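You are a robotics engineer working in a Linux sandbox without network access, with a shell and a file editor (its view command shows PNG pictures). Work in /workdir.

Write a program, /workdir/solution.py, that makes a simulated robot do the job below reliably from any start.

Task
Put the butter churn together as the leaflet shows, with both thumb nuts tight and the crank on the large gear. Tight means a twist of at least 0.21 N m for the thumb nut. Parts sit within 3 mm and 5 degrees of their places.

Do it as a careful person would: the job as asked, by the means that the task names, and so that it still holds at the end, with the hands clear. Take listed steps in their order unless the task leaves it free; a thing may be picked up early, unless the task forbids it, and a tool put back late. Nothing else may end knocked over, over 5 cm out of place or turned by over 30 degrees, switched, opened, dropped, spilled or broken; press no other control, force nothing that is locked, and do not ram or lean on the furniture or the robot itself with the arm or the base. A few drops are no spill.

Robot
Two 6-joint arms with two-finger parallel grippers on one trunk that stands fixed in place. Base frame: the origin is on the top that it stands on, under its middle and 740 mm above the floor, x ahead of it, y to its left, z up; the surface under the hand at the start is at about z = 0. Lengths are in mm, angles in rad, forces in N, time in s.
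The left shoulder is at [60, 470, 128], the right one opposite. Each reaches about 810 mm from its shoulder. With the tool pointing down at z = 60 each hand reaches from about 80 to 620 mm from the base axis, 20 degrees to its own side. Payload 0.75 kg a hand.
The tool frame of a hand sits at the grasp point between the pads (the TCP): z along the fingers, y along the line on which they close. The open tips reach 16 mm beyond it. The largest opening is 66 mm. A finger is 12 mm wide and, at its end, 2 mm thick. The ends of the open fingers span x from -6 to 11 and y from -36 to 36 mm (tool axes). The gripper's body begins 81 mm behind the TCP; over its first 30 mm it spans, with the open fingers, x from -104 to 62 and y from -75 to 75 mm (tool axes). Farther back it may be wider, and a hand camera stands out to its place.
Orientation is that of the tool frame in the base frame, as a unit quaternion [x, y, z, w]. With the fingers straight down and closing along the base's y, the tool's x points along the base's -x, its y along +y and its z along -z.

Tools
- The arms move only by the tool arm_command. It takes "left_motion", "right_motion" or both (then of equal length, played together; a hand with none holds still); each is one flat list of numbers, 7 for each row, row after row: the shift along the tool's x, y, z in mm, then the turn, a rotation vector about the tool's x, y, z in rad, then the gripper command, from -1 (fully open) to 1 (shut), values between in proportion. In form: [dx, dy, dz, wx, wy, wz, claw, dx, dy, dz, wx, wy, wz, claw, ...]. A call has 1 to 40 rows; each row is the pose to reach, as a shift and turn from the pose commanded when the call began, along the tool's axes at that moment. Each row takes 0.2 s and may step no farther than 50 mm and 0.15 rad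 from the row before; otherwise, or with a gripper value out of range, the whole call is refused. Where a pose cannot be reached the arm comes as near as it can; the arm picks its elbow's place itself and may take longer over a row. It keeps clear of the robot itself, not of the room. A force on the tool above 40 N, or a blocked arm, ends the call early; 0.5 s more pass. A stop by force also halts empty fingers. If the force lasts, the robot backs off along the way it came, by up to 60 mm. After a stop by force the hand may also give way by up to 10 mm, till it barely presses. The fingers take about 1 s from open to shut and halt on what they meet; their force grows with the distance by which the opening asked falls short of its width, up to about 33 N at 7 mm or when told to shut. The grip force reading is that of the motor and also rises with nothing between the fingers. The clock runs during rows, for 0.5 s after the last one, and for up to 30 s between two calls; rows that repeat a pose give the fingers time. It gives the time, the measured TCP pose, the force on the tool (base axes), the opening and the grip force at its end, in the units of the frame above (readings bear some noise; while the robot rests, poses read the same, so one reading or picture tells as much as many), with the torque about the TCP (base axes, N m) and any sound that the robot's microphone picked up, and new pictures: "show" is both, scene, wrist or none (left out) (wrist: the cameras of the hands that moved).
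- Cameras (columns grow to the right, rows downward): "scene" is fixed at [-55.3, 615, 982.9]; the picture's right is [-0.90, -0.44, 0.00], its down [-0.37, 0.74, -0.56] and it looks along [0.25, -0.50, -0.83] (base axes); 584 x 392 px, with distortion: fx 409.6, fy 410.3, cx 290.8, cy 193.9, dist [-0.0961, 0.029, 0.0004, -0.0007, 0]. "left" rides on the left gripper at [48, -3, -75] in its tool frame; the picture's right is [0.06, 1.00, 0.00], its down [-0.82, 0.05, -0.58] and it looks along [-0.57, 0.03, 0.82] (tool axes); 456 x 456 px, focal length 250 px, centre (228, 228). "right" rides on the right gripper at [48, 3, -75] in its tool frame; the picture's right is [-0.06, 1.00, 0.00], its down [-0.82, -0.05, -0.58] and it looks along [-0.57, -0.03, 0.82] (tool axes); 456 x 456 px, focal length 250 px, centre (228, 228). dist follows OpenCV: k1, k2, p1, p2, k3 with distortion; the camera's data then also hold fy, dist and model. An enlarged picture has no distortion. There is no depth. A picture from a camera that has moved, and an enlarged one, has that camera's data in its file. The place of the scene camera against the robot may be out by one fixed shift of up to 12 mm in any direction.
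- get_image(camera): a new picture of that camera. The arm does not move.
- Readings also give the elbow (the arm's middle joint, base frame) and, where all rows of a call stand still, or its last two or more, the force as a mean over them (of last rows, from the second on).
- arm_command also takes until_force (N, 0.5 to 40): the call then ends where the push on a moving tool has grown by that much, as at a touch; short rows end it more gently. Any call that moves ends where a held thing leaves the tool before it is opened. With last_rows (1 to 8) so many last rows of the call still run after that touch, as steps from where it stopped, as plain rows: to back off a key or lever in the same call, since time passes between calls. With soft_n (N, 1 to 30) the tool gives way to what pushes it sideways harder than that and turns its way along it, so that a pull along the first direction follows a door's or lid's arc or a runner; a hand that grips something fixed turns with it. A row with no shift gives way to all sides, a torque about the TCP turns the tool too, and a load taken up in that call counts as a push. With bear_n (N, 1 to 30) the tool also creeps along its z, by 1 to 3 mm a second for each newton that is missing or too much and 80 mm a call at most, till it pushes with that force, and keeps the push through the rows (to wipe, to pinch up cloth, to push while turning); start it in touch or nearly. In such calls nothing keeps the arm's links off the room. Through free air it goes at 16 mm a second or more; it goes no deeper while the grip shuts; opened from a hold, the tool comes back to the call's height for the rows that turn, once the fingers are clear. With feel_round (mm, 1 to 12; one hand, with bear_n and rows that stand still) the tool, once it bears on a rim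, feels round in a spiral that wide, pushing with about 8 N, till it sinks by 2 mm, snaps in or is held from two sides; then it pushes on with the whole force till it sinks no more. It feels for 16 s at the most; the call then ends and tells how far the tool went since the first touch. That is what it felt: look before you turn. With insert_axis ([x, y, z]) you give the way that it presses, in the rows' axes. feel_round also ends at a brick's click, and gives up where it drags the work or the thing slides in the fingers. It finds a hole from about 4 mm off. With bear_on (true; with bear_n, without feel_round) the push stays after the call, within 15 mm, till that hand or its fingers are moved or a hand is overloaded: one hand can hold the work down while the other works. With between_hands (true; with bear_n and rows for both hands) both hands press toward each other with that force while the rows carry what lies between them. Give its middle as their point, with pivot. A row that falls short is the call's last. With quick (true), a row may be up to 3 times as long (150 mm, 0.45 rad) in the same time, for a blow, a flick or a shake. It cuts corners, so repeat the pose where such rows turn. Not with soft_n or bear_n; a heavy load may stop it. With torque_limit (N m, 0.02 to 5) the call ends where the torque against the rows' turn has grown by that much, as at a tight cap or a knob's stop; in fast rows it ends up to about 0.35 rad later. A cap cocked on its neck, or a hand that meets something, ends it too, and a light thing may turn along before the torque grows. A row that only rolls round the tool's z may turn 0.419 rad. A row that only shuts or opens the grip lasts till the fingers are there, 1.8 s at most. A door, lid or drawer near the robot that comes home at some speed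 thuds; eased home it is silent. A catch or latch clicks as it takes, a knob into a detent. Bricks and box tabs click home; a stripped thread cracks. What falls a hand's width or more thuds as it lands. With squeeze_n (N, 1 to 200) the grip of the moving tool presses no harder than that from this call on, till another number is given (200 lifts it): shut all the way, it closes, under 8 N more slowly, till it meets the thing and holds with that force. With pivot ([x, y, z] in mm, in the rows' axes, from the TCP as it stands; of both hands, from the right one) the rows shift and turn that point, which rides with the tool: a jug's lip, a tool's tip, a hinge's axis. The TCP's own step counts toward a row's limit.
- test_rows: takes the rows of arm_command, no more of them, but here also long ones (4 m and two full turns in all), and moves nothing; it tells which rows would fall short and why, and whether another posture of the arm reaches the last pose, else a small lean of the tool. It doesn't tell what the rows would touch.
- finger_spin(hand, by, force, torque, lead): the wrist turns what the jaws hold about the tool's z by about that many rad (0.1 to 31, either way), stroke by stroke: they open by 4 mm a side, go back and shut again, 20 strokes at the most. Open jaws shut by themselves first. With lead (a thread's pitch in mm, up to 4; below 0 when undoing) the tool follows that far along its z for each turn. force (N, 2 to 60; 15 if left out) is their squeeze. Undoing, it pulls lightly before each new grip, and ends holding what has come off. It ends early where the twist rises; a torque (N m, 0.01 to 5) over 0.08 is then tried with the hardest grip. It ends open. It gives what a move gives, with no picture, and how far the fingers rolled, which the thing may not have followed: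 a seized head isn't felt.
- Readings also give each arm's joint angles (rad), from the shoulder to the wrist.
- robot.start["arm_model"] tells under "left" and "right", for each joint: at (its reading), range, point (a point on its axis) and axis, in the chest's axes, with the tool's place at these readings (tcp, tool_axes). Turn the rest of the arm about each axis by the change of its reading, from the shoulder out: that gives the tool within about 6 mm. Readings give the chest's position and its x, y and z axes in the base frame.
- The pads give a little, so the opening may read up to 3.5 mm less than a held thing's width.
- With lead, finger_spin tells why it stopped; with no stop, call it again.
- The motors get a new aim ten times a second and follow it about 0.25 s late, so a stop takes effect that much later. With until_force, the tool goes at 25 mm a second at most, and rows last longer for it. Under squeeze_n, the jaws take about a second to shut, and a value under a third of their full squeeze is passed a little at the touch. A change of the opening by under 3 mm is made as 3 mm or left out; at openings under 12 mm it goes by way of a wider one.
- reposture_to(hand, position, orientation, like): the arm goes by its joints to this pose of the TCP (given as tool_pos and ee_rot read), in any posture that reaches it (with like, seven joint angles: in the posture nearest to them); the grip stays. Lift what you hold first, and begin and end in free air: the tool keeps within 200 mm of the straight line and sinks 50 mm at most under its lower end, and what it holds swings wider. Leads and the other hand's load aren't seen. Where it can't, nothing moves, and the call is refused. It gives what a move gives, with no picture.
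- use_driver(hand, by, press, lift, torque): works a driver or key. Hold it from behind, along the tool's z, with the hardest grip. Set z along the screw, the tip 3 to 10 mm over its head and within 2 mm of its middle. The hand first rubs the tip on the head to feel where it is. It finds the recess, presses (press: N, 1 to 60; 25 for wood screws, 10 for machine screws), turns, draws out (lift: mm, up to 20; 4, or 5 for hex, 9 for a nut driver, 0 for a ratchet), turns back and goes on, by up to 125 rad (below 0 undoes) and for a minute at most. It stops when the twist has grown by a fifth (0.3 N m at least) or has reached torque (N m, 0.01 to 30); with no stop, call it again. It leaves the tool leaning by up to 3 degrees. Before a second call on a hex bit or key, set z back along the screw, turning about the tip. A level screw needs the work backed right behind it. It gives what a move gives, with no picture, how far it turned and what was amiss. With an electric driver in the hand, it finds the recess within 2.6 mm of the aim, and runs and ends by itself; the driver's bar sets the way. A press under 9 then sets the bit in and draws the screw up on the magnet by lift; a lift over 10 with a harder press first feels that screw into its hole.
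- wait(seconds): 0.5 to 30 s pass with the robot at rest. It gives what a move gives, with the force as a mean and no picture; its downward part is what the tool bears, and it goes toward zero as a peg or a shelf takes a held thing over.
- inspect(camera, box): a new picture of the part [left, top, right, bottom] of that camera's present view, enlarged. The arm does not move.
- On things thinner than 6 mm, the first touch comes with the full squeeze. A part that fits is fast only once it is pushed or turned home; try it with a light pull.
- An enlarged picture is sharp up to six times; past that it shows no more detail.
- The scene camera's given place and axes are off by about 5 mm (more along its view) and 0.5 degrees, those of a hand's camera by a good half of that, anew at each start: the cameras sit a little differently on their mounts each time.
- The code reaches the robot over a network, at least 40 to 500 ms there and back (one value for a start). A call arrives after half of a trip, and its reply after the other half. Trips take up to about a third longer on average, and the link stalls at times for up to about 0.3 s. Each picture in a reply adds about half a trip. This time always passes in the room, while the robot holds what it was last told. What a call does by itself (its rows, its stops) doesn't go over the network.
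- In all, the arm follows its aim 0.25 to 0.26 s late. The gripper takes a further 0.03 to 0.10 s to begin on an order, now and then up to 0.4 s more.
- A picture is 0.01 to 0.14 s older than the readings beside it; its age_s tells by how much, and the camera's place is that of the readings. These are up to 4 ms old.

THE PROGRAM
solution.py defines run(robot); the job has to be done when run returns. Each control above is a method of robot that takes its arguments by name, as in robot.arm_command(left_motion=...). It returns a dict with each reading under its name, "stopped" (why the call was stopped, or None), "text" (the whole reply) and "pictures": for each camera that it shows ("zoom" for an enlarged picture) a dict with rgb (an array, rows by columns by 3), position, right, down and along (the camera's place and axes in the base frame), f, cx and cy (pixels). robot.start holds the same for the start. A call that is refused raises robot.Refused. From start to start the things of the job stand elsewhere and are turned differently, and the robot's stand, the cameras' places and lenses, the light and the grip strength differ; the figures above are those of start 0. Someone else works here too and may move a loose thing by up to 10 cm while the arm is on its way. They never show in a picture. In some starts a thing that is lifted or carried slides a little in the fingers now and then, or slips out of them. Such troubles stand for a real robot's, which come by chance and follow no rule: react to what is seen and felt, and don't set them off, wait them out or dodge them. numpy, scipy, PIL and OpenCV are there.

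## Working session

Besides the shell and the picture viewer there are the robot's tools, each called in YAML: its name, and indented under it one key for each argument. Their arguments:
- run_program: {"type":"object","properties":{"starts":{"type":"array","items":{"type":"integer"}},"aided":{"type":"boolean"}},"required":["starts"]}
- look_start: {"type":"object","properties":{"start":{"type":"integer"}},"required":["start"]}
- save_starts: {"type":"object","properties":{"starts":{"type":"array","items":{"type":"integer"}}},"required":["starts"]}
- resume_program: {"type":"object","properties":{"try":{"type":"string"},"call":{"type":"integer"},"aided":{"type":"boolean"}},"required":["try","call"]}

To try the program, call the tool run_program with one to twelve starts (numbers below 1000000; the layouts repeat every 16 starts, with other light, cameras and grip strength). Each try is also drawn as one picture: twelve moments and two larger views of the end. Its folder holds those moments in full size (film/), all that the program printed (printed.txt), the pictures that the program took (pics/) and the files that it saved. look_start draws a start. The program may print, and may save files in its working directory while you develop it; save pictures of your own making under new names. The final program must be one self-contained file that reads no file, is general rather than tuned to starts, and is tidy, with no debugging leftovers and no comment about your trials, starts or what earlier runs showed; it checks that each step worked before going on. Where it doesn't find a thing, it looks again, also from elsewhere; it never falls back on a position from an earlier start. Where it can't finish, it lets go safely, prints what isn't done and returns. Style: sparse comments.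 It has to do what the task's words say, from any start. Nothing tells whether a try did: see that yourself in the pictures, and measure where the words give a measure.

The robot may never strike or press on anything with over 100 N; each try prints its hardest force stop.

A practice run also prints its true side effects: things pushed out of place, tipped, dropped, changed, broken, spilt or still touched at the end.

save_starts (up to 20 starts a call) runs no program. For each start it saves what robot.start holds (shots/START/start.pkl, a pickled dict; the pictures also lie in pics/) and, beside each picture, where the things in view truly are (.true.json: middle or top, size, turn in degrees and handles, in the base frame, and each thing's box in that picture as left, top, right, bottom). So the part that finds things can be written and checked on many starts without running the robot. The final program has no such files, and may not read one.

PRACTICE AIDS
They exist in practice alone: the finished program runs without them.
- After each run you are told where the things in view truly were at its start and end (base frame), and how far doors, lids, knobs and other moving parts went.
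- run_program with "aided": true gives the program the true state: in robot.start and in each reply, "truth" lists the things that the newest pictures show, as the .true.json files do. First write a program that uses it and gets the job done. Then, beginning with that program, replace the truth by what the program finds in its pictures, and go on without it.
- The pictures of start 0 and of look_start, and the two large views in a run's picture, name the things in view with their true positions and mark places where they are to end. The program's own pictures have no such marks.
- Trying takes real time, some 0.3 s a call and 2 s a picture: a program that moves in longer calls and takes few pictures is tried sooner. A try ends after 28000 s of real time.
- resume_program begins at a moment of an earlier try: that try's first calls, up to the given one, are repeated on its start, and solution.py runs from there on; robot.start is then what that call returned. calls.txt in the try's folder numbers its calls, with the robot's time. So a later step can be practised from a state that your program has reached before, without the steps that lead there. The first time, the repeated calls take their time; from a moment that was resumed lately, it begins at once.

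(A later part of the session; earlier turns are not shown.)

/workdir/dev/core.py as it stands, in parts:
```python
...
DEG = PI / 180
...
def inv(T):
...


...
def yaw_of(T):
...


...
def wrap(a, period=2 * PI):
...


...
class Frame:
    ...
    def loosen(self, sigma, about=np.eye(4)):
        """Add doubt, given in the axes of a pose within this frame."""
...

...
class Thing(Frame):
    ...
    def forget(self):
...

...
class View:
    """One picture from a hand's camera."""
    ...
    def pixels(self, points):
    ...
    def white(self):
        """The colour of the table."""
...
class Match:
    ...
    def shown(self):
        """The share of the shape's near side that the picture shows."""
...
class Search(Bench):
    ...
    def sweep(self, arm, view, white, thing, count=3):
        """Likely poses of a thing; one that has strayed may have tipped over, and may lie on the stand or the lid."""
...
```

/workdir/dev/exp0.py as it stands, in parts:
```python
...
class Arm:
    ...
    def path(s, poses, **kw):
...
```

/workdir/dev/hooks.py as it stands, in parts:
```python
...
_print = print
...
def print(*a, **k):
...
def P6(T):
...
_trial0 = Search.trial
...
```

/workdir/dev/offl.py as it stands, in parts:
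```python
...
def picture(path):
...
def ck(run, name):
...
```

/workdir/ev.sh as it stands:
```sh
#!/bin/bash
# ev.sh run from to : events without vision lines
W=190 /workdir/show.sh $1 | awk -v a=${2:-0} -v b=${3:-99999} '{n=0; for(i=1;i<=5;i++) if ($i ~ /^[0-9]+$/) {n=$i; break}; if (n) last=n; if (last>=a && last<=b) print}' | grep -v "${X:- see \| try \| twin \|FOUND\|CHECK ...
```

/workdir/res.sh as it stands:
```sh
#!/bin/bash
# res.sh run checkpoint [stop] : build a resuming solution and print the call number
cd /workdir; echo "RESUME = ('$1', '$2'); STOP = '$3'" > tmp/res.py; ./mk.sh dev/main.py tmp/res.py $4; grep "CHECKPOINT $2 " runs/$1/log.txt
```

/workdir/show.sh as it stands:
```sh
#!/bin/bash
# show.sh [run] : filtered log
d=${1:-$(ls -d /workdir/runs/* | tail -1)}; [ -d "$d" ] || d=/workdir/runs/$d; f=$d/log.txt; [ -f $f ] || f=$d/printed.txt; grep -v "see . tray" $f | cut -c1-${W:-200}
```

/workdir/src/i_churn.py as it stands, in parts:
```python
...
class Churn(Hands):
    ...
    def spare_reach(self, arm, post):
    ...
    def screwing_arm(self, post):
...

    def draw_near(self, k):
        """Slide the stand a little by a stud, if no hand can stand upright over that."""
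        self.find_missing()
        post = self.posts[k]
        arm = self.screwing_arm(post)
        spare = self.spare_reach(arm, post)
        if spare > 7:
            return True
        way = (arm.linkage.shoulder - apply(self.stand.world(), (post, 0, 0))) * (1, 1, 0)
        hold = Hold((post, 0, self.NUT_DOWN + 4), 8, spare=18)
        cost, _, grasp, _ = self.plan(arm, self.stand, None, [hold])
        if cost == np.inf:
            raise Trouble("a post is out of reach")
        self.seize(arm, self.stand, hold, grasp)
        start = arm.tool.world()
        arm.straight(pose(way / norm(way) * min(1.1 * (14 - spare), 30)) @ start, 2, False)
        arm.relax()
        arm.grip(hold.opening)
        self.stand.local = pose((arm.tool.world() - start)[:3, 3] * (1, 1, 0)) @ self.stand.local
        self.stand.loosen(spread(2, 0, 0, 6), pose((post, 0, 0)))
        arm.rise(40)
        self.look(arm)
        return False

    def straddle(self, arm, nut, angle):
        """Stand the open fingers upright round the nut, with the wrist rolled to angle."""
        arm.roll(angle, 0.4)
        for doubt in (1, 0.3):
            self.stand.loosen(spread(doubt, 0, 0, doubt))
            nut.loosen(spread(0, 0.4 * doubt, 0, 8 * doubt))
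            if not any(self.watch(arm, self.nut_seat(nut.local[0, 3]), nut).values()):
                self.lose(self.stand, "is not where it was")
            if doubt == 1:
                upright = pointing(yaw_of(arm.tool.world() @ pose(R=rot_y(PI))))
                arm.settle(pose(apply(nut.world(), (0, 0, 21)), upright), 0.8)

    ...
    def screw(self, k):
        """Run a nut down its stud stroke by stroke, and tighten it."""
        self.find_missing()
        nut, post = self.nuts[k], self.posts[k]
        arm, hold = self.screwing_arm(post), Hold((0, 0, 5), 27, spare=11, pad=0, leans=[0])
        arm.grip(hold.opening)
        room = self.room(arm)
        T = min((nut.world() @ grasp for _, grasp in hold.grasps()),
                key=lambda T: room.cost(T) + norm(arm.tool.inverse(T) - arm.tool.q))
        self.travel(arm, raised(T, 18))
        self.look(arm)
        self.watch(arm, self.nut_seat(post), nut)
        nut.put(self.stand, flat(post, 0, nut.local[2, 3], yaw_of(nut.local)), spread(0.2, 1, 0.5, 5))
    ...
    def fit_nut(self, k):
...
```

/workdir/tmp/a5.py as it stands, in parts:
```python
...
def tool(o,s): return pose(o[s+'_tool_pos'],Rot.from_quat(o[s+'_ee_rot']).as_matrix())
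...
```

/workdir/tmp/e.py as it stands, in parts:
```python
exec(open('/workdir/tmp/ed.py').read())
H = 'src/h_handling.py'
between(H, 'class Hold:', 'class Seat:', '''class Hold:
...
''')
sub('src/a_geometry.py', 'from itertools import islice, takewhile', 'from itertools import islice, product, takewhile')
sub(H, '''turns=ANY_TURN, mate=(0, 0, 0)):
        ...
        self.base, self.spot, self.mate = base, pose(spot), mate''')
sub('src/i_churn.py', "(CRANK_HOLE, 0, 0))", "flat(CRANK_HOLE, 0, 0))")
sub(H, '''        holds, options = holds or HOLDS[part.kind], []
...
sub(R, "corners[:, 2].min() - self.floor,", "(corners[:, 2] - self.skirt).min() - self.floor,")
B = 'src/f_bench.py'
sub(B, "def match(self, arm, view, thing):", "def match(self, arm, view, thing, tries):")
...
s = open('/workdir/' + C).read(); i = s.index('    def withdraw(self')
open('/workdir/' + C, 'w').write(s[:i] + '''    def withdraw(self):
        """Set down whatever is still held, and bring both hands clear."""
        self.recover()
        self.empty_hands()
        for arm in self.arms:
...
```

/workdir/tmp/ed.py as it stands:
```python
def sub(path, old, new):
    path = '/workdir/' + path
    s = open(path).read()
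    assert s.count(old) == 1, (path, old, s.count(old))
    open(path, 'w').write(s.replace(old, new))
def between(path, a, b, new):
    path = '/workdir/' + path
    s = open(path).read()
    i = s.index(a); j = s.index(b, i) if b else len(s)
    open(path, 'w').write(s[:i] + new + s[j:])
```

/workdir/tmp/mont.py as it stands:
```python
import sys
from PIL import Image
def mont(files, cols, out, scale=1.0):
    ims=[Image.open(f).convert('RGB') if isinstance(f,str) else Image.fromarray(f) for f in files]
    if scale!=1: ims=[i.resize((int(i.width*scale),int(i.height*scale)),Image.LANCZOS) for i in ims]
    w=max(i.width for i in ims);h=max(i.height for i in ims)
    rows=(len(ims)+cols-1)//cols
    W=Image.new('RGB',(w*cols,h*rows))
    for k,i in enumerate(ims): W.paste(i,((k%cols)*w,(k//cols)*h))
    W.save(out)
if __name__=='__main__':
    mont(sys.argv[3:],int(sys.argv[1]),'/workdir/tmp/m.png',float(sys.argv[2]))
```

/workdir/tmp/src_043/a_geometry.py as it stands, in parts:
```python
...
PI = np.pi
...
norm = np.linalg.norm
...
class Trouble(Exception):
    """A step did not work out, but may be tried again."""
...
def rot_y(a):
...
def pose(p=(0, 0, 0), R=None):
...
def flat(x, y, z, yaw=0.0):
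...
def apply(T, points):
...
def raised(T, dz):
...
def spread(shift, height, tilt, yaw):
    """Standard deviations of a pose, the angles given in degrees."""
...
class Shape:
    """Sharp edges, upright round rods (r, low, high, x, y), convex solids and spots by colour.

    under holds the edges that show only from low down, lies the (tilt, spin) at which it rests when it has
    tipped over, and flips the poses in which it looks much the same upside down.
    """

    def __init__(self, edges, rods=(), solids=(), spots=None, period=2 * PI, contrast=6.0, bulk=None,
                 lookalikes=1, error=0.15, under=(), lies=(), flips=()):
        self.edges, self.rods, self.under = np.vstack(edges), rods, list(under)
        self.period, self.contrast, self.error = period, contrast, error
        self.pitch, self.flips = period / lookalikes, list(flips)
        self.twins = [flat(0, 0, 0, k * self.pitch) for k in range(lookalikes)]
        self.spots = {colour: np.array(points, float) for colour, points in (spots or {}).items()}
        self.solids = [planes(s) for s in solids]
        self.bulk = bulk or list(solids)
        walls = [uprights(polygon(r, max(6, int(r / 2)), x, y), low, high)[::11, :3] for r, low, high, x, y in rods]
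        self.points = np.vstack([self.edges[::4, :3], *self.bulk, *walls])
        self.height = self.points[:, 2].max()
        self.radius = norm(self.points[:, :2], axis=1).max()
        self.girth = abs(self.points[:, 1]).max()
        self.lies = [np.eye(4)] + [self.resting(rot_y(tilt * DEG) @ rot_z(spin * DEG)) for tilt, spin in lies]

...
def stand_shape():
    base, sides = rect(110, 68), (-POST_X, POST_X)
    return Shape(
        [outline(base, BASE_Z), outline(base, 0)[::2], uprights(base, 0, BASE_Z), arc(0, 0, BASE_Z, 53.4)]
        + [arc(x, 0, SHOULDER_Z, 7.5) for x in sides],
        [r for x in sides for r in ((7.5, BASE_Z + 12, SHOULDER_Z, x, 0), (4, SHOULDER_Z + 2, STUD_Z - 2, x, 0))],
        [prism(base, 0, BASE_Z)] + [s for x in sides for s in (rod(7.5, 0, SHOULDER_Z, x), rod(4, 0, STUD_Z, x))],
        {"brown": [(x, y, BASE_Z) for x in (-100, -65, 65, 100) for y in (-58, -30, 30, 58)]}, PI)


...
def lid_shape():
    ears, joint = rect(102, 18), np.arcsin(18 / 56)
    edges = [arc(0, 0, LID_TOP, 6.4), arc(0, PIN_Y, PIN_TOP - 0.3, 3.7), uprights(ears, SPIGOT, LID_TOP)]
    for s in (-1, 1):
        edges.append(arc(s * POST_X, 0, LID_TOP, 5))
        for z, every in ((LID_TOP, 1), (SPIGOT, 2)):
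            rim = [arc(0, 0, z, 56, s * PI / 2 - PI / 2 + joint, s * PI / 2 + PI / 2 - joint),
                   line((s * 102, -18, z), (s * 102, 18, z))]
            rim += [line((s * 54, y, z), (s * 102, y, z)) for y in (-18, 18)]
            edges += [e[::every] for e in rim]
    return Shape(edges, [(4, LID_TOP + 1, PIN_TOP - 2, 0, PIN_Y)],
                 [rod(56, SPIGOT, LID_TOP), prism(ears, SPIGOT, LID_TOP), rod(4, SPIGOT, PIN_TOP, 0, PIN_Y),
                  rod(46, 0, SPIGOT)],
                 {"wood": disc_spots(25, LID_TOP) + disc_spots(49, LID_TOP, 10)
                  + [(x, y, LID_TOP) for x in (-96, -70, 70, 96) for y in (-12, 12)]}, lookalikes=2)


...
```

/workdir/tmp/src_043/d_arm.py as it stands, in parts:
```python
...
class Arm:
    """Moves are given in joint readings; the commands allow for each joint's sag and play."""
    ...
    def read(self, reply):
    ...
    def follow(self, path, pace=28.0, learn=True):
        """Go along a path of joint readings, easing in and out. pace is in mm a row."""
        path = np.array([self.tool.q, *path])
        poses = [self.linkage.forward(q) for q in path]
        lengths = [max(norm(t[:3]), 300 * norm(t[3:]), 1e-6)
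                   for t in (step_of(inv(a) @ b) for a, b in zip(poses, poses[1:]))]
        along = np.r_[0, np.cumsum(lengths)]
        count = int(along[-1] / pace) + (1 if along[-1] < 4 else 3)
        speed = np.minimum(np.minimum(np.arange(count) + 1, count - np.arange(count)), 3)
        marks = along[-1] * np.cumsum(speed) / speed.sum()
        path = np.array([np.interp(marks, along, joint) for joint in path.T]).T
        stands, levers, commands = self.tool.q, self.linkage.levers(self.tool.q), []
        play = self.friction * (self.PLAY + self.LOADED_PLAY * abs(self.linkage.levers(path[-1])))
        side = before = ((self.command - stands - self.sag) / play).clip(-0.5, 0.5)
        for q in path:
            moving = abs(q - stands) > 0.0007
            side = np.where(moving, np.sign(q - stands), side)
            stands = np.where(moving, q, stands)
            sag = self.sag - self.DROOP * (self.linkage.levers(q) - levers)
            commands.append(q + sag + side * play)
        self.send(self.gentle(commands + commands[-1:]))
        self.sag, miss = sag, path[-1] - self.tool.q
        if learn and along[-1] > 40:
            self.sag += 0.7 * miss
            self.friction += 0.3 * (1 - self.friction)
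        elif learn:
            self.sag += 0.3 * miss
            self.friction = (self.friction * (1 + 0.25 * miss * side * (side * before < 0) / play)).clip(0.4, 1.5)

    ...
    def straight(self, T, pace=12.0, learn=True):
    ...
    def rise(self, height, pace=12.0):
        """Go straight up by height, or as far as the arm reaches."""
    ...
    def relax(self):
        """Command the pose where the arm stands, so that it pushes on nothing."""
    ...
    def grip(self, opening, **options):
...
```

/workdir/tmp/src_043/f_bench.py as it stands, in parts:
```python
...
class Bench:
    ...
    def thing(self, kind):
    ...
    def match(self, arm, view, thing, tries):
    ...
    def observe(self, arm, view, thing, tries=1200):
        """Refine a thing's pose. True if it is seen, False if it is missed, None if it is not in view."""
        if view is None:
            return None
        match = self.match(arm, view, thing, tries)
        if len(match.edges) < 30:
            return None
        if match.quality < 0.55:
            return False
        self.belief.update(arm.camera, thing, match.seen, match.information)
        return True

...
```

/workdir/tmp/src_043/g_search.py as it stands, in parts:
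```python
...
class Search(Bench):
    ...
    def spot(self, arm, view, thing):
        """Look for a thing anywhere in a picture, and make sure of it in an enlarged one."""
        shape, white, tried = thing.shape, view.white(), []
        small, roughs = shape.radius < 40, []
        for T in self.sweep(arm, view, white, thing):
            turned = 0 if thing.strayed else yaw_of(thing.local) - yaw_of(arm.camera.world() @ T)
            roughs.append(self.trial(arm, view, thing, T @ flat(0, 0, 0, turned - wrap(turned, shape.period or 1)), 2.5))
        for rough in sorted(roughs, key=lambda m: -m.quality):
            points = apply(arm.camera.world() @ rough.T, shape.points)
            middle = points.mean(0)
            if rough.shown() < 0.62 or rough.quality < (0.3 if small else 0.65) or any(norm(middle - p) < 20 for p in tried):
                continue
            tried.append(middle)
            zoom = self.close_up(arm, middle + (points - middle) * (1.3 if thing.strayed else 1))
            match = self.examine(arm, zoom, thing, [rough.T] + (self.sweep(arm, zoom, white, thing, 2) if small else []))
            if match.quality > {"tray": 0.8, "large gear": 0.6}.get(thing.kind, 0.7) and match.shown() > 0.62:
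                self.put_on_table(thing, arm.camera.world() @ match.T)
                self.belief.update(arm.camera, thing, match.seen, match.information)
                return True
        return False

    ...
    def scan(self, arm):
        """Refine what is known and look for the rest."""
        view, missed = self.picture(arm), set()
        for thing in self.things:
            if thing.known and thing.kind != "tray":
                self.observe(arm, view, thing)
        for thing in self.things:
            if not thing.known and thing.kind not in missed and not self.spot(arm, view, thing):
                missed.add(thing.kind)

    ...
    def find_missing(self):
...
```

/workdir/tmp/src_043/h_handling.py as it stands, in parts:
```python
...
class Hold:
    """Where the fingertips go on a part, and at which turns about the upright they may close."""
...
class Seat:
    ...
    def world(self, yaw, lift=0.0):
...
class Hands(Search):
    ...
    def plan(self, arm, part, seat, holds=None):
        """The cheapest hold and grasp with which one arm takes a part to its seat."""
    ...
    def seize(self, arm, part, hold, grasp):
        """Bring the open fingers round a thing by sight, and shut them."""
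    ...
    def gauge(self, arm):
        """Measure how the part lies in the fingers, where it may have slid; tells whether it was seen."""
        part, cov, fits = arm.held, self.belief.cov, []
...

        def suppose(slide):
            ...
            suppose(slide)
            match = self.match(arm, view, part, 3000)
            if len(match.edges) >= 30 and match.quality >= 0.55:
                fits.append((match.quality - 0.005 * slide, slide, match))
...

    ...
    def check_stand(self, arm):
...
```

```bash
cd /workdir && X=zzzz C=200 ./ev.sh 045_start76 | head -70; ls runs/045_start76/pics | grep png
```

```text
=== STEP reach the first stud 226
  [plan] 226 right stand cost 3.7 lean 12 yaw 52
    232 see r stand f250 n98 q0.77 m0.31 [-0.85 -1.42 -0.64] [-0.06 -0.01 -0.74]
    232 see r lid f250 n252 q0.98 m0.00 [-1.27 -0.52 -1.81] [ 0.11 -0.06 -0.06]
    232 see r dasher f250 n30 q0.70 m0.28 [-0.14 -0.2   0.03] [ 0.03 -0.02 -0.28]
    233 see r stand f339 n146 q0.82 m0.35 [ 0.07 -0.02  0.13] [ 0.   -0.05  0.08]
    235 see r stand f337 n180 q0.87 m0.47 [ 0.22 -0.16 -0.15] [-0.01 -0.09  0.09]
   before: tool (391.4 -27.2 168.6 | -7.5 -9.3 yaw 51.5)
  [seize] 239 w 7.2 gf 28.0 off [-0.36  0.13 -1.8  -0.17 -0.01 -0.06]
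   pulled: tool (371.8 -45.7 175.8 | -8.0 -10.5 yaw 51.7) w 7.2 force [9.7, 15.1, 4.0] [-0.17, -0.04, -0.04]
    246 see r stand f250 n134 q0.51 m0.33 [ 0.89 22.28  0.08] [ 0.07  0.02 -9.16]
    246 see r lid f250 n264 q0.64 m0.00 [ 1.02 21.54 -0.78] [ 0.05 -0.39 -7.26]
  [plan] 246 right stand cost 3.3 lean 12 yaw 59
    250 see r stand f250 n197 q0.88 m0.28 [-0.5  -0.25 -0.55] [-0.01 -0.1   4.21]
    250 see r lid f250 n257 q0.94 m0.00 [-0.03  0.03 -1.36] [-0.14 -0.04 -0.24]
    251 see r stand f328 n214 q0.89 m0.24 [ 0.03  0.09 -0.31] [ 0.02 -0.1   0.13]
    253 see r stand f317 n230 q0.93 m0.47 [-0.55  0.67  0.16] [0.04 0.02 0.  ]
   before: tool (385.4 -36.6 167.8 | -5.5 -10.7 yaw 63.2)
  [seize] 258 w 7.2 gf 28.1 off [ 0.16 -0.06  0.8  -0.15 -0.17 -0.15]
   pulled: tool (378.3 -41.1 170.4 | -5.8 -11.5 yaw 63.5) w 7.2 force [9.8, 15.9, 2.3] [-0.08, 0.0, -0.06]
    265 see r stand f250 n211 q0.92 m0.40 [ 1.82  3.67 -0.09] [-0.02 -0.01 -2.85]
    265 see r lid f250 n279 q0.91 m0.00 [-0.42  0.01 -0.67] [-0.06 -0.14 -0.13]
  [plan] 265 right stand cost 3.1 lean 12 yaw 60
    269 see r stand f250 n221 q0.91 m0.34 [ 0.38 -0.18 -0.21] [-0.02 -0.06  0.22]
    269 see r lid f250 n268 q0.88 m0.00 [-0.26  0.06 -0.63] [-0.05 -0.11 -0.2 ]
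    270 see r stand f333 n219 q0.90 m0.29 [0.07 0.   0.06] [-0.   -0.02  0.07]
    272 see r stand f316 n227 q0.92 m0.42 [-0.27  0.31  0.12] [ 0.    0.05 -0.01]
   before: tool (379.3 -43.7 168.0 | -5.9 -10.4 yaw 60.3)
  [seize] 279 w 7.2 gf 28.0 off [ 0.76 -0.12 -0.05 -0.02  0.16 -0.14]
   pulled: tool (375.4 -47.5 168.9 | -5.9 -10.5 yaw 60.2) w 7.2 force [10.2, 14.9, 2.3] [-0.1, 0.04, -0.02]
    286 see r stand f250 n216 q0.92 m0.41 [ 0.87  2.5  -0.03] [ 0.   -0.03 -1.53]
    286 see r lid f250 n261 q0.87 m0.00 [-0.35  0.06 -0.44] [-0.06 -0.13 -0.09]
== CHECKPOINT reach0 call 286
262_zoom.png
269_right.png
270_zoom.png
272_zoom.png
279_right.png
280_zoom.png
284_right.png
288_right.png
289_zoom.png
291_zoom.png
299_right.png
300_zoom.png
304_right.png
308_right.png
309_zoom.png
311_zoom.png
321_right.png
322_zoom.png
326_right.png
```

```bash
cd /workdir && P=runs/045_start76/pics; python3 tmp/mont.py 3 0.9 $P/272_zoom.png $P/279_right.png $P/280_zoom.png $P/284_right.png $P/299_right.png $P/300_zoom.png
```

```text
(no output)
```

View /workdir/tmp/m.png

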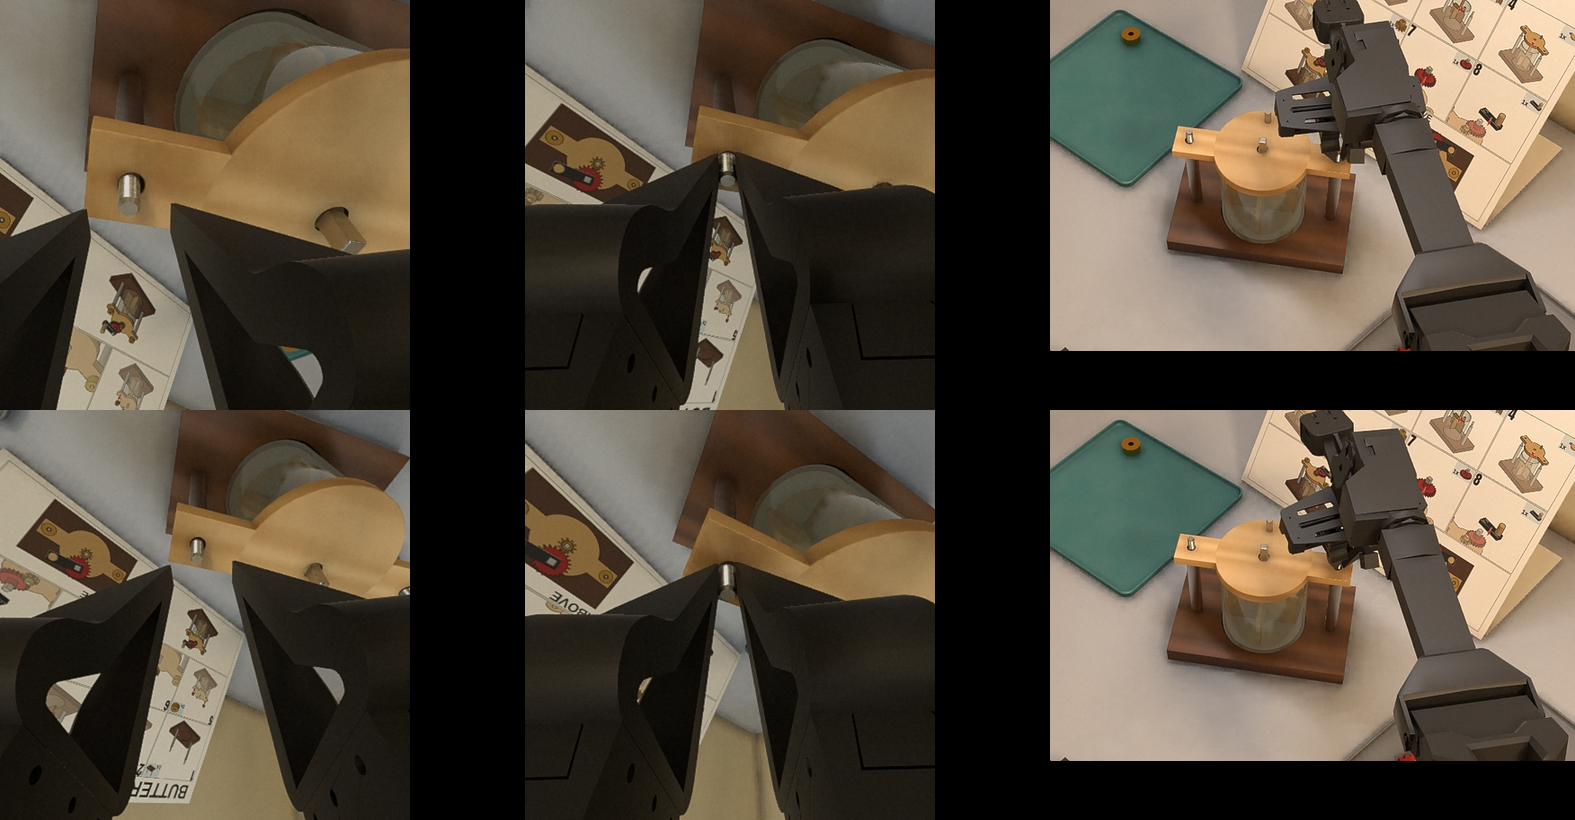

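```bash
cd /workdir && cat > tmp/e1.py <<'E'
exec(open('tmp/ed.py').read())
between('src/i_churn.py', "    def draw_near(self, k):", "    def straddle(", '''    def draw_near(self, k):
        """If no hand can stand upright over a stud, take that end of the stand a little nearer."""
        self.find_missing()
        nut, post = self.nuts[k], self.posts[k]
        arm = self.screwing_arm(post)
        spare = self.spare_reach(arm, post)
        if spare > (4 if nut.fitted else 7):
            return True
        way = (arm.linkage.shoulder - apply(self.stand.world(), (post, 0, 0))) * (1, 1, 0)
        hold = Hold((post, 0, nut.local[2, 3] + 5), 27.2) if nut.fitted else Hold((post, 0, self.NUT_DOWN + 4), 8, spare=18)
        cost, _, grasp, _ = self.plan(arm, self.stand, None, [hold])
        if cost == np.inf:
            raise Trouble("a post is out of reach")
        self.seize(arm, self.stand, hold, grasp)
        start = arm.tool.world()
        goal = pose(way / norm(way) * min(1.1 * (14 - spare), 24)) @ start
        for T in (raised(start, 8), raised(goal, 8), goal):
            arm.straight(T, 2, False)
        arm.relax()
        arm.grip(hold.opening)
        x, y, _ = (arm.tool.world() - start)[:3, 3] @ self.stand.world()[:3, :3]
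        self.stand.local = self.stand.local @ flat(post + x, y, 0, np.sign(post) * y / 160) @ flat(-post, 0, 0)
        self.stand.loosen(spread(4, 0, 0, 3), pose((post, 0, 0)))
        arm.rise(40)
        self.check_stand(arm)
        return False

''')
sub('src/i_churn.py', '''        """Run a nut down its stud stroke by stroke, and tighten it."""
        self.find_missing()
''', '''        """Run a nut down its stud stroke by stroke, and tighten it."""
        if not self.draw_near(k):
            return False
''')
sub('src/d_arm.py', '''        path = np.array([self.tool.q, *path])
''', '''        path = np.array([self.tool.q, *path])
        if path[:, 2].min() < min(self.linkage.crook + 0.12, path[0, 2]):
            raise Trouble("the %s arm does not reach so far" % self.side)
''')
sub('src/a_geometry.py', "lookalikes=1, error=0.15, under=(), lies=(), flips=()):", "lookalikes=1, error=0.15, par=0.55, under=(), lies=(), flips=()):")
sub('src/a_geometry.py', "self.period, self.contrast, self.error = period, contrast, error", "self.period, self.contrast, self.error, self.par = period, contrast, error, par")
sub('src/a_geometry.py', "for y in (-58, -30, 30, 58)]}, PI)", "for y in (-58, -30, 30, 58)]}, PI, par=0.6)")
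sub('src/a_geometry.py', "for y in (-12, 12)]}, lookalikes=2)", "for y in (-12, 12)]}, lookalikes=2, par=0.7)")
sub('src/a_geometry.py', '''    under holds the edges''', '''    par is the share of its edges that a picture has to bear out, and error how true to life they are.
    under holds the edges''')
sub('src/f_bench.py', "if match.quality < 0.55:", "if match.quality < thing.shape.par:")
sub('src/h_handling.py', "match.quality >= 0.55:", "match.quality >= part.shape.par:")
sub('src/g_search.py', '''            if thing.known and thing.kind != "tray":
                self.observe(arm, view, thing)''', '''            if thing.known and thing.kind != "tray" and (not thing.fitted or thing.parent.known):
                self.observe(arm, view, thing)''')
E
python3 tmp/e1.py; cat > tmp/x_slide.py <<'E'
_st0 = Arm.straight
def _st(self, T, pace=12.0, learn=True):
    _st0(self, T, pace, learn)
    if self.opening == 0 and not self.held: print('   pulled: tool', P6(self.tool.world() @ pose(R=rot_y(PI))), 'want', T[:3, 3], 'w', self.width, 'force', self.reply[self.side + '_force'])
Arm.straight = _st
E
./res.sh 044_start76 lid reach0 tmp/x_slide.py
```

```text
== CHECKPOINT lid call 226
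```

resume_program:
  try: "044_start76"
  call: 226

```text
start 76: the program ran to its end; ended at 377 s after 20 calls; force stops 0; side effects: none; picture: runs/046_start76/film.png
truly, at the start (base frame, mm): churn stand middle [344.0, 41.0, 82.0], turned -53.0 degrees; churn jar middle [426.0, 279.0, 64.0], turned -86.0 degrees; churn dasher middle [295.0, 329.0, 77.0], turned -30.0 degrees; churn lid middle [427.0, -305.0, 22.0], turned -94.0 degrees; small gear middle [337.0, -313.0, 14.0], turned -92.0 degrees; large gear middle [303.0, -239.0, 22.0], turned -124.0 degrees; churn crank middle [195.0, -327.0, 22.0], turned -25.0 degrees; thumb nut middle [448.0, 399.0, 12.0], turned 116.0 degrees; thumb nut middle [336.0, -363.0, 12.0], turned 86.0 degrees; grey prep tray middle [366.0, -300.0, 6.0], turned -94.0 degrees; teal prep tray middle [367.0, 329.0, 6.0], turned -86.0 degrees; napkin middle [326.0, -584.0, 18.0], its own corners [[304.0, -585.0, 1.0], [258.0, -657.0, 1.0], [353.0, -586.0, 1.0], [361.0, -460.0, 3.0]], 23% lying open; churn leaflet middle [613.0, 30.0, 133.0], turned -90.0 degrees
truly, at the end (base frame, mm): churn stand middle [339.0, 28.0, 82.0], turned -60.0 degrees; churn jar middle [340.0, 29.0, 76.0], turned -143.0 degrees; churn dasher middle [339.0, 29.0, 95.0], turned -60.0 degrees; churn lid middle [339.0, 29.0, 148.0], turned -60.0 degrees; large gear middle [303.0, -239.0, 22.0], turned -124.0 degrees; churn crank middle [195.0, -327.0, 22.0], turned -25.0 degrees; thumb nut middle [448.0, 399.0, 12.0], turned 116.0 degrees; churn leaflet middle [613.0, 30.0, 133.0], turned -90.0 degrees; grey prep tray middle [366.0, -300.0, 6.0], turned -94.0 degrees; teal prep tray middle [367.0, 329.0, 6.0],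 turned -86.0 degrees
```

```bash
cd /workdir && X=zzzz C=200 ./ev.sh 046_start76 | head -70
```

```text
=== STEP reach the first stud 226
  [plan] 226 right stand cost 3.7 lean 12 yaw 52
    232 see r stand f250 n122 q0.79 m0.12 [-0.38 -1.58 -0.76] [-0.09  0.02 -0.37]
    232 see r lid f250 n254 q0.96 m0.00 [-1.32 -0.47 -1.91] [ 0.16 -0.16 -0.37]
    232 see r dasher f250 n30 q0.67 m0.24 [-0.2  -0.15  0.02] [ 0.03 -0.02 -0.8 ]
    233 see r stand f340 n146 q0.82 m0.41 [0.09 0.06 0.08] [ 0.02 -0.07  0.09]
    235 see r stand f338 n202 q0.85 m0.44 [-0.19 -0.17 -0.15] [-0.01 -0.07  0.07]
  [seize] 239 w 7.2 gf 27.8 off [-0.13 -0.07  0.16 -0.17  0.16  0.43]
   pulled: tool (391.1 -28.2 167.9 | -6.6 -8.7 yaw 50.9) want [391.81 -27.57 176.26] w 7.2 force [-6.7, -9.2, -3.6]
   pulled: tool (377.9 -46.2 168.5 | -6.7 -8.9 yaw 50.6) want [377.36 -46.73 176.26] w 7.2 force [10.8, 13.8, -0.3]
   pulled: tool (377.8 -46.4 168.5 | -7.1 -9.5 yaw 50.7) want [377.36 -46.73 168.26] w 7.2 force [8.1, 11.3, 2.7]
    246 see r stand f250 n192 q0.90 m0.33 [-0.07 -0.61  0.01] [ 0.   -0.07  1.18]
    246 see r lid f250 n246 q0.97 m0.00 [-0.31  0.42 -0.61] [-0.2   0.23 -0.09]
== CHECKPOINT reach0 call 246
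```

```bash
cd /workdir && cat > tmp/c76.py <<'E'
exec(open('dev/offl.py').read())
B = ck('044_start76', 'nut0')
# which pictures would have shown the stand
import re
files = sorted(glob.glob('runs/044_start76/pics/*_left.png') + glob.glob('runs/044_start76/pics/*_right.png'))
stand = B.stand
for t in B.things: t.known = t.fitted and t.kind != 'nut'
class Eye:
    def __init__(s, T, local): s.T, s.local = T, local
    def world(s): return s.T
    def jacobian(s): return np.zeros((6, len(B.belief.cov)))
class A: width = 25
W0 = flat(342, 36, 0, -56 * DEG)
for f in files:
    n = int(f.split('/')[-1].split('_')[0])
    if not 325 < n < 480: continue
    d = picture(f); side = f.split('_')[-1][:-4]; real = B.arms[side == 'right']
    a = A(); a.width = 25 if side == 'right' else 66
    T = pose(d['position'], np.c_[d['right'], d['down'], d['along']])
    a.camera = Eye(T, real.camera.local)
    view = View(d); stand.forget(); stand.local = W0
    t0 = _tm.time()
    g = B.sweep(a, view, view.white(), stand)
    out = []
    for G in g:
        turned = yaw_of(stand.local) - yaw_of(T @ G)
        m = _trial0(B, a, view, stand, G @ flat(0, 0, 0, turned - wrap(turned, PI)), 2.5)
        out.append('q%.2f s%.2f (%.0f %.0f %.0f)' % (m.quality, m.shown(), *(T @ m.T)[:2, 3], yaw_of(T @ m.T) / DEG))
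    _print(n, side, view.pixels(apply(inv(T), (342, 36, 20))).round(), out)
E
python3 tmp/c76.py
```

```text
331 left [234.  95.] ['q0.71 s0.17 (357 51 -59)', 'q0.27 s0.39 (476 -64 -107)', 'q0.55 s0.16 (301 59 -147)']
334 left [237.  97.] ['q0.71 s0.15 (359 56 -59)', 'q0.27 s0.43 (443 162 -13)', 'q0.31 s0.38 (420 87 -59)']
337 left [208. 130.] ['q0.66 s0.34 (373 32 -59)', 'q0.41 s0.04 (333 101 -58)', 'q0.61 s0.10 (308 145 -61)']
340 left [237. 135.] ['q0.81 s0.48 (372 43 -57)', 'q0.56 s0.40 (383 102 33)', 'q0.36 s0.35 (360 36 -41)']
344 left [312. 137.] ['q0.46 s0.51 (384 29 -58)', 'q0.28 s0.49 (461 151 32)', 'q0.34 s0.46 (322 50 -141)']
347 left [393. 316.] ['q0.85 s0.10 (366 144 31)', 'q0.53 s0.10 (363 97 -48)']
350 left [441. -49.] ['q1.00 s0.10 (376 43 -58)', 'q0.87 s0.10 (389 104 33)', 'q0.43 s0.14 (380 80 -43)']
353 left [383. 254.] ['q0.94 s0.26 (365 58 -59)', 'q0.61 s0.22 (353 -3 -146)', 'q0.36 s0.49 (477 107 -140)']
359 right [288. 204.] ['q0.34 s0.49 (359 -17 -67)', 'q0.76 s0.12 (306 92 -56)', 'q0.26 s0.37 (422 -39 19)']
362 right [ 41. 273.] ['q0.61 s0.11 (382 8 -55)', 'q0.43 s0.16 (363 -73 -141)', 'q0.46 s0.12 (445 -16 25)']
365 right [ 107. -126.] []
368 right [ 44. 216.] ['q0.77 s0.36 (376 26 -58)', 'q0.57 s0.22 (366 -36 -148)', 'q0.41 s0.35 (358 20 -41)']
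374 left [155. 141.] ['q0.91 s0.33 (365 55 -58)', 'q0.34 s0.39 (390 56 -43)', 'q0.49 s0.25 (288 176 -57)']
377 left [312. 125.] ['q0.72 s0.41 (360 72 -57)', 'q0.32 s0.35 (472 125 -142)', 'q0.33 s0.47 (454 -59 -55)']
380 left [723. -16.] []
383 left [677.  40.] []
390 right [-230. -102.] []
393 right [-163.  -23.] []
399 left [228. -16.] ['q0.70 s0.44 (346 76 -59)', 'q0.33 s0.51 (357 101 -45)', 'q0.29 s0.61 (434 175 28)']
402 left [ 414. -609.] []
405 left [  97. -247.] []
408 left [ 403. -146.] ['q0.80 s0.15 (352 87 -58)', 'q0.66 s0.17 (291 106 -148)']
413 right [265. 215.] ['q0.46 s0.20 (561 -15 -119)']
417 right [287. 302.] ['q0.60 s0.38 (356 -27 -59)', 'q0.30 s0.43 (447 -152 -50)', 'q0.25 s0.18 (283 -156 -126)']
420 right [180. 266.] ['q0.53 s0.26 (346 -52 -67)', 'q0.60 s0.21 (380 8 21)', 'q0.47 s0.25 (363 31 -136)']
423 right [325. 244.] ['q0.29 s0.29 (504 -146 -5)', 'q0.32 s0.34 (521 -152 -144)', 'q0.21 s0.36 (513 -132 -91)']
428 left [152. 121.] ['q0.61 s0.39 (366 55 -59)', 'q0.56 s0.44 (376 120 32)', 'q0.41 s0.36 (413 90 -12)']
431 left [312. 126.] ['q0.71 s0.42 (365 63 -57)', 'q0.30 s0.31 (472 144 29)', 'q0.36 s0.50 (453 -70 -109)']
435 left [  1706. -36063.] []
438 left [ -14982. -142458.] []
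443 right [141. 327.] []
446 right [154. 400.] ['q0.75 s0.24 (377 -14 -58)', 'q0.63 s0.22 (392 41 32)', 'q0.63 s0.13 (428 -17 31)']
452 left [197. 202.] ['q0.62 s0.56 (363 68 -57)', 'q0.27 s0.58 (382 108 -34)', 'q0.53 s0.59 (349 67 -71)']
455 left [274. 341.] ['q0.57 s0.64 (344 102 -58)', 'q0.39 s0.63 (367 96 -46)', 'q0.35 s0.43 (421 206 29)']
462 right [ -2. 327.] []
478 right [ 44. 137.] ['q0.68 s0.40 (377 26 -56)', 'q0.33 s0.36 (381 31 -36)', 'q0.40 s0.44 (408 35 -146)']
```

```bash
cd /workdir && cat > tmp/e1.py <<'E'
exec(open('tmp/ed.py').read())
sub('src/g_search.py', '''        small, roughs = shape.radius < 40, []
''', '''        small, roughs = shape.radius < 40, []
        least = 0.3 if thing is self.thing("lid").parent else 0.62
''')
sub('src/g_search.py', "if rough.shown() < 0.62 or", "if rough.shown() < least or")
sub('src/g_search.py', "and match.shown() > 0.62:", "and match.shown() > least:")
E
python3 tmp/e1.py; ./res.sh 044_start76 reach0 screw0
```

```text
== CHECKPOINT reach0 call 244
```

resume_program:
  try: "044_start76"
  call: 244

```text
start 76: the program ran to its end; ended at 520 s after 80 calls; force stops 0; side effects: none; picture: runs/047_start76/film.png
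truly, at the start (base frame, mm): churn stand middle [344.0, 41.0, 82.0], turned -53.0 degrees; churn jar middle [426.0, 279.0, 64.0], turned -86.0 degrees; churn dasher middle [295.0, 329.0, 77.0], turned -30.0 degrees; churn lid middle [427.0, -305.0, 22.0], turned -94.0 degrees; small gear middle [337.0, -313.0, 14.0], turned -92.0 degrees; large gear middle [303.0, -239.0, 22.0], turned -124.0 degrees; churn crank middle [195.0, -327.0, 22.0], turned -25.0 degrees; thumb nut middle [448.0, 399.0, 12.0], turned 116.0 degrees; thumb nut middle [336.0, -363.0, 12.0], turned 86.0 degrees; grey prep tray middle [366.0, -300.0, 6.0], turned -94.0 degrees; teal prep tray middle [367.0, 329.0, 6.0], turned -86.0 degrees; napkin middle [326.0, -584.0, 18.0], its own corners [[304.0, -585.0, 1.0], [258.0, -657.0, 1.0], [353.0, -586.0, 1.0], [361.0, -460.0, 3.0]], 23% lying open; churn leaflet middle [613.0, 30.0, 133.0], turned -90.0 degrees
truly, at the end (base frame, mm): churn stand middle [342.0, 36.0, 82.0], turned -56.0 degrees; churn jar middle [344.0, 36.0, 76.0], turned -139.0 degrees; churn dasher middle [343.0, 37.0, 95.0], turned -56.0 degrees; churn lid middle [342.0, 36.0, 148.0], turned -56.0 degrees; small gear middle [337.0, -313.0, 14.0], turned -92.0 degrees; large gear middle [303.0, -239.0, 22.0], turned -124.0 degrees; churn crank middle [195.0, -327.0, 22.0], turned -25.0 degrees; thumb nut middle [448.0, 399.0, 12.0], turned 116.0 degrees; thumb nut middle [390.0, -35.0, 163.0], turned -147.0 degrees; churn leaflet middle [613.0, 30.0, 133.0], turned -90.0 degrees; grey prep tray middle [366.0, -300.0, 6.0], turned -94.0 degrees; teal prep tray middle [367.0, 329.0, 6.0], turned -86.0 degrees
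FAILED ['the stand is not where it was', 'the small gear is not where it was', 'a post is out of reach', 'a post is out of reach', 'a post is out of reach', 'a post is out of reach', 'a post is out of reach', 'a post is out of reach', 'a post is out of reach', 'a post is out of reach'] Traceback (most recent call last):
  File "solution.py", line 2184, in run
    go(robot)
    ~~^^^^^^^
  File "solution.py", line 2198, in go
    B.persist(name, step)
    ~~~~~~~~~^^^^^^^^^^^^
  File "solution.py", line 2017, in persist
    raise Halt("no try worked")
churn.Halt: no try worked
```

```bash
cd /workdir && C=200 ./ev.sh 047_start76 | head -70; for s in 71 75 78; do echo; echo "--- $s"; C=220 ./ev.sh 044_start$s | grep -B6 -A8 "STOP.*thing\|TROUBLE.*stopped" | grep -v "Could not" | head -60; done
```

```text
=== STEP put on the first thumb nut 244
  ## TROUBLE the stand is not where it was
Could not yet put on the first thumb nut: the stand is not where it was
    265 examine stand f491 n216 q0.96 (343.0 38.0 0.6 | 0.1 -0.7 yaw -55.9)
  [plan] 271 left nut cost inf
  [plan] 271 right nut cost 4.3 lean 12 yaw 100
  ## TROUBLE the small gear is not where it was
Could not yet put on the first thumb nut: the small gear is not where it was
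    283 examine small gear f1499 n256 q0.95 (337.5 -312.4 2.7 | -0.1 -0.2 yaw 88.4)
  [plan] 287 left nut cost inf
  [plan] 287 right nut cost 4.6 lean 12 yaw -80
  [seize] 298 w 25.0 gf 28.1 off [-0.87 -0.2   0.21 -0.02 -0.08  0.17]
  [gauge] 300 True w 25.0 in hand (0.7 3.7 20.0 | 2.2 12.4 yaw -99.9)
  [gauge] 305 True w 25.0 in hand (0.7 3.8 20.2 | 1.9 12.5 yaw -98.8)
  [approach] 308 (0.1 -0.3 13.4 | 0.1 0.1 yaw -150.4) want yaw 210
    309 dip to 3.5 from [ 0.09 -0.31 13.42 -0.37] got [ 0.42  0.14  4.38 -0.38]
  [lower] 311 (-0.4 -0.3 -0.3 | -0.1 0.0 yaw -150.1)
  [sits] 315 nut True (-0.3 -0.0 -0.0 | -0.3 0.1 yaw -150.4)
=== STEP tighten the first thumb nut 315
  [plan] 315 right stand cost inf
  ## TROUBLE a post is out of reach
Could not yet tighten the first thumb nut: a post is out of reach
  [plan] 317 right stand cost inf
  ## TROUBLE a post is out of reach
Could not yet tighten the first thumb nut: a post is out of reach
  [plan] 319 right stand cost inf
  ## TROUBLE a post is out of reach
Could not yet tighten the first thumb nut: a post is out of reach
  [plan] 320 right stand cost inf
  ## TROUBLE a post is out of reach
Could not yet tighten the first thumb nut: a post is out of reach
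  [plan] 321 right stand cost inf
  ## TROUBLE a post is out of reach
Could not yet tighten the first thumb nut: a post is out of reach
  [plan] 322 right stand cost inf
  ## TROUBLE a post is out of reach
Could not yet tighten the first thumb nut: a post is out of reach
  [plan] 323 right stand cost inf
  ## TROUBLE a post is out of reach
Could not yet tighten the first thumb nut: a post is out of reach
  [plan] 324 right stand cost inf
  ## TROUBLE a post is out of reach
Could not yet tighten the first thumb nut: a post is out of reach
Traceback (most recent call last):
  File "solution.py", line 2184, in run
    go(robot)
    ~~^^^^^^^
  File "solution.py", line 2198, in go
    B.persist(name, step)
    ~~~~~~~~~^^^^^^^^^^^^
  File "solution.py", line 2017, in persist


--- 71
  [gauge] 680 True w 16.6 in hand (23.8 2.2 34.3 | 1.3 -0.1 yaw 135.5)
  [approach] 683 (0.6 -0.5 16.5 | 0.1 -0.4 yaw -75.3) want yaw 285
  [lower] 689 (0.3 0.2 0.9 | -0.1 -0.1 yaw -74.7)
  [plan] 693 left crank cost 4.0 lean 0 yaw -74
  [plan] 693 right crank cost 9.6 lean 24 yaw -74
  [seize] 706 w 20.8 gf 33.0 off [ 0.53  0.18  0.15  0.05  0.01 -0.01]
  !! STOP 707 stopped in row 7 (left hand): the held thing left the tool; the commanded pose is now the measured one
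  ## TROUBLE the left arm was stopped: stopped in row 7 (left hand): the held thing left the tool; the commanded pose is now the measured one
    719 examine crank f957 n326 q0.82 (170.1 5.3 1.8 | -0.2 0.6 yaw -76.1)
  [plan] 725 left crank cost 5.0 lean 0 yaw -76
  [plan] 725 right crank cost 10.7 lean 24 yaw -76
  [seize] 736 w 21.1 gf 32.8 off [ 1.24  0.16  0.23 -0.04  0.27  0.27]
  [gauge] 738 True w 21.1 in hand (-10.7 0.1 18.3 | 0.3 -0.2 yaw -0.0)
  [gauge] 742 True w 21.1 in hand (-10.9 0.0 18.6 | 0.1 -0.1 yaw -0.1)
  [approach] 750 (1.2 -0.3 18.3 | 0.1 0.1 yaw -179.6) want yaw 180

--- 75
    44 examine tray f420 n345 q0.99 (369.1 -347.4 -2.1 | 0.5 0.1 yaw -1.9)
=== STEP put the jar in the stand 44
  [plan] 50 left jar cost 3.3 lean 12 yaw -30
  [plan] 50 right jar cost inf
  [seize] 64 w 3.8 gf 33.3 off [ 1.82  0.56  0.75 -0.24  0.44 -0.09]
  [gauge] 66 True w 3.8 in hand (-18.2 -46.2 133.7 | -11.6 3.0 yaw -22.7)
  !! STOP 67 stopped in row 5 (left hand): the held thing left the tool; the commanded pose is now the measured one
  ## TROUBLE the left arm was stopped: stopped in row 5 (left hand): the held thing left the tool; the commanded pose is now the measured one
    75 examine jar f489 n701 q0.88 (393.3 278.1 3.0 | 0.4 -0.3 yaw -1.0)
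  [plan] 79 left jar cost 3.5 lean 12 yaw -1
  [plan] 79 right jar cost inf
  [seize] 92 w 4.4 gf 32.8 off [ 0.43  0.01  0.29 -0.    0.01  0.1 ]
  [gauge] 94 True w 4.4 in hand (-0.1 -49.9 112.6 | -11.1 -0.3 yaw 0.1)
  [gauge] 99 True w 4.2 in hand (-0.3 -49.7 116.4 | -10.6 -0.6 yaw -0.0)
  [approach] 104 (0.2 0.9 11.1 | -0.1 -0.2 yaw 0.4) want yaw 0

--- 78
  [sits] 512 small gear True (-1.0 0.3 -0.0 | 0.7 0.1 yaw -90.0)
=== STEP put on the large gear 512
  [plan] 516 left large gear cost 10.1 lean 36 yaw -46
  [plan] 516 right large gear cost 6.1 lean 24 yaw 119
  [seize] 533 w 19.2 gf 26.1 off [ 0.31  0.19 -0.31  0.19  0.1   0.12]
  [gauge] 535 True w 19.2 in hand (4.4 2.1 29.2 | 20.6 11.1 yaw -149.6)
  !! STOP 536 stopped in row 7 (right hand): the held thing left the tool; the commanded pose is now the measured one
  ## TROUBLE the right arm was stopped: stopped in row 7 (right hand): the held thing left the tool; the commanded pose is now the measured one
    544 examine large gear f1139 n463 q0.74 (284.4 -185.9 6.4 | 0.4 -0.0 yaw -167.6)
  [plan] 548 left large gear cost 10.3 lean 36 yaw -77
  [plan] 548 right large gear cost 6.2 lean 24 yaw -18
  [seize] 559 w 18.9 gf 25.9 off [-2.98  3.84  1.45 33.33  0.08 74.38]
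  [gauge] 561 True w 18.9 in hand (-1.7 -4.2 29.2 | -9.3 -21.9 yaw 67.2)
  !! STOP 562 stopped in row 8 (right hand): the held thing left the tool; the commanded pose is now the measured one
  ## TROUBLE the right arm was stopped: stopped in row 8 (right hand): the held thing left the tool; the commanded pose is now the measured one
    570 examine large gear f1085 n441 q0.88 (284.4 -181.1 7.7 | 1.1 -0.1 yaw 105.1)
  [plan] 574 left large gear cost 11.1 lean 36 yaw -75
  [plan] 574 right large gear cost 6.1 lean 24 yaw -15
  [seize] 586 w 19.2 gf 26.3 off [ 0.21  0.8  -0.62 -0.14 -0.13 -0.1 ]
  [gauge] 588 True w 19.2 in hand (2.2 4.0 29.2 | 11.3 19.9 yaw -120.6)
  [gauge] 592 True w 19.2 in hand (2.3 4.3 29.2 | 11.4 20.6 yaw -120.3)
  [approach] 595 (-0.8 1.3 21.9 | -0.3 0.1 yaw -39.8) want yaw 320
--
  [plan] 616 right crank cost 9.6 lean 24 yaw 146
  [plan] 616 left crank cost inf
  [plan] 616 right crank cost 3.5 lean 0 yaw 41
  [plan] 616 left crank cost 9.2 lean 24 yaw -135
  [seize] 628 w 21.1 gf 26.1 off [ 0.01  0.47  0.05 -0.18  0.07  0.19]
  [gauge] 630 False w 22.3 in hand (-3.2 -0.1 17.6 | 23.4 -0.2 yaw -0.2)
  !! STOP 631 stopped in row 1 (right hand): the held thing left the tool; the commanded pose is now the measured one
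  ## TROUBLE the right arm was stopped: stopped in row 1 (right hand): the held thing left the tool; the commanded pose is now the measured one
    639 examine crank f911 n327 q0.81 (170.0 -243.9 0.8 | -0.9 0.5 yaw -51.2)
  [plan] 643 left crank cost inf
  [plan] 643 right crank cost 10.1 lean 24 yaw -51
  [plan] 643 left crank cost inf
  [plan] 643 right crank cost 1.8 lean 0 yaw 69
  [plan] 643 right crank cost 7.1 lean 24 yaw -21
  [plan] 643 left crank cost inf
```

```bash
cd /workdir && cat > tmp/e1.py <<'E'
exec(open('tmp/ed.py').read())
between('src/i_churn.py', "        hold = Hold((post, 0, nut.local[2, 3] + 5), 27.2) if", "        start = arm.tool.world()\n        goal", '''        handle, holds = (nut, None) if nut.fitted else (self.stand, [Hold((post, 0, self.NUT_DOWN + 4), 8, spare=18)])
        cost, hold, grasp, _ = self.plan(arm, handle, None, holds)
        if cost == np.inf:
            raise Trouble("a post is out of reach")
        self.seize(arm, handle, hold, grasp)
''')
sub('src/i_churn.py', '''        if not self.draw_near(k):
            return False
''', '''        if not self.draw_near(k) or not (self.nuts[k].fitted or self.fit_nut(k)):
            return False
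''')
E
python3 tmp/e1.py; ./res.sh 047_start76 nut0 screw0
```

```text
== CHECKPOINT nut0 call 315
```

resume_program:
  try: "047_start76"
  call: 315

```text
start 76: the program ran to its end; ended at 698 s after 112 calls; force stops 0; side effects: none; picture: runs/048_start76/film.png
truly, at the start (base frame, mm): churn stand middle [344.0, 41.0, 82.0], turned -53.0 degrees; churn jar middle [426.0, 279.0, 64.0], turned -86.0 degrees; churn dasher middle [295.0, 329.0, 77.0], turned -30.0 degrees; churn lid middle [427.0, -305.0, 22.0], turned -94.0 degrees; small gear middle [337.0, -313.0, 14.0], turned -92.0 degrees; large gear middle [303.0, -239.0, 22.0], turned -124.0 degrees; churn crank middle [195.0, -327.0, 22.0], turned -25.0 degrees; thumb nut middle [448.0, 399.0, 12.0], turned 116.0 degrees; thumb nut middle [336.0, -363.0, 12.0], turned 86.0 degrees; grey prep tray middle [366.0, -300.0, 6.0], turned -94.0 degrees; teal prep tray middle [367.0, 329.0, 6.0], turned -86.0 degrees; napkin middle [326.0, -584.0, 18.0], its own corners [[304.0, -585.0, 1.0], [258.0, -657.0, 1.0], [353.0, -586.0, 1.0], [361.0, -460.0, 3.0]], 23% lying open; churn leaflet middle [613.0, 30.0, 133.0], turned -90.0 degrees
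truly, at the end (base frame, mm): churn stand middle [337.0, 23.0, 82.0], turned -63.0 degrees; churn jar middle [338.0, 24.0, 76.0], turned -145.0 degrees; churn dasher middle [338.0, 24.0, 95.0], turned -63.0 degrees; churn lid middle [337.0, 24.0, 148.0], turned -63.0 degrees; large gear middle [303.0, -239.0, 22.0], turned -124.0 degrees; churn crank middle [195.0, -327.0, 22.0], turned -25.0 degrees; thumb nut middle [448.0, 399.0, 12.0], turned 116.0 degrees; thumb nut middle [376.0, -52.0, 155.0], turned -171.0 degrees; churn leaflet middle [613.0, 30.0, 133.0], turned -90.0 degrees; grey prep tray middle [366.0, -300.0, 6.0], turned -94.0 degrees; teal prep tray middle [367.0, 329.0, 6.0], turned -86.0 degrees
```

```bash
cd /workdir && C=200 ./ev.sh 048_start76 | head -70; grep -c . runs/047_start76/calls.txt
```

```text
=== STEP tighten the first thumb nut 315
  [plan] 315 right nut cost 2.6 lean 12 yaw 48
  [seize] 327 w 25.6 gf 28.0 off [-0.51  0.14 -0.94  0.01 -0.    0.13]
  !! STOP 407 stopped in row 23 (right hand): the torque grew by the amount asked; the commanded pose is now the measured one
  [tighten] 424 peak 0.34 w 25.1
324
```

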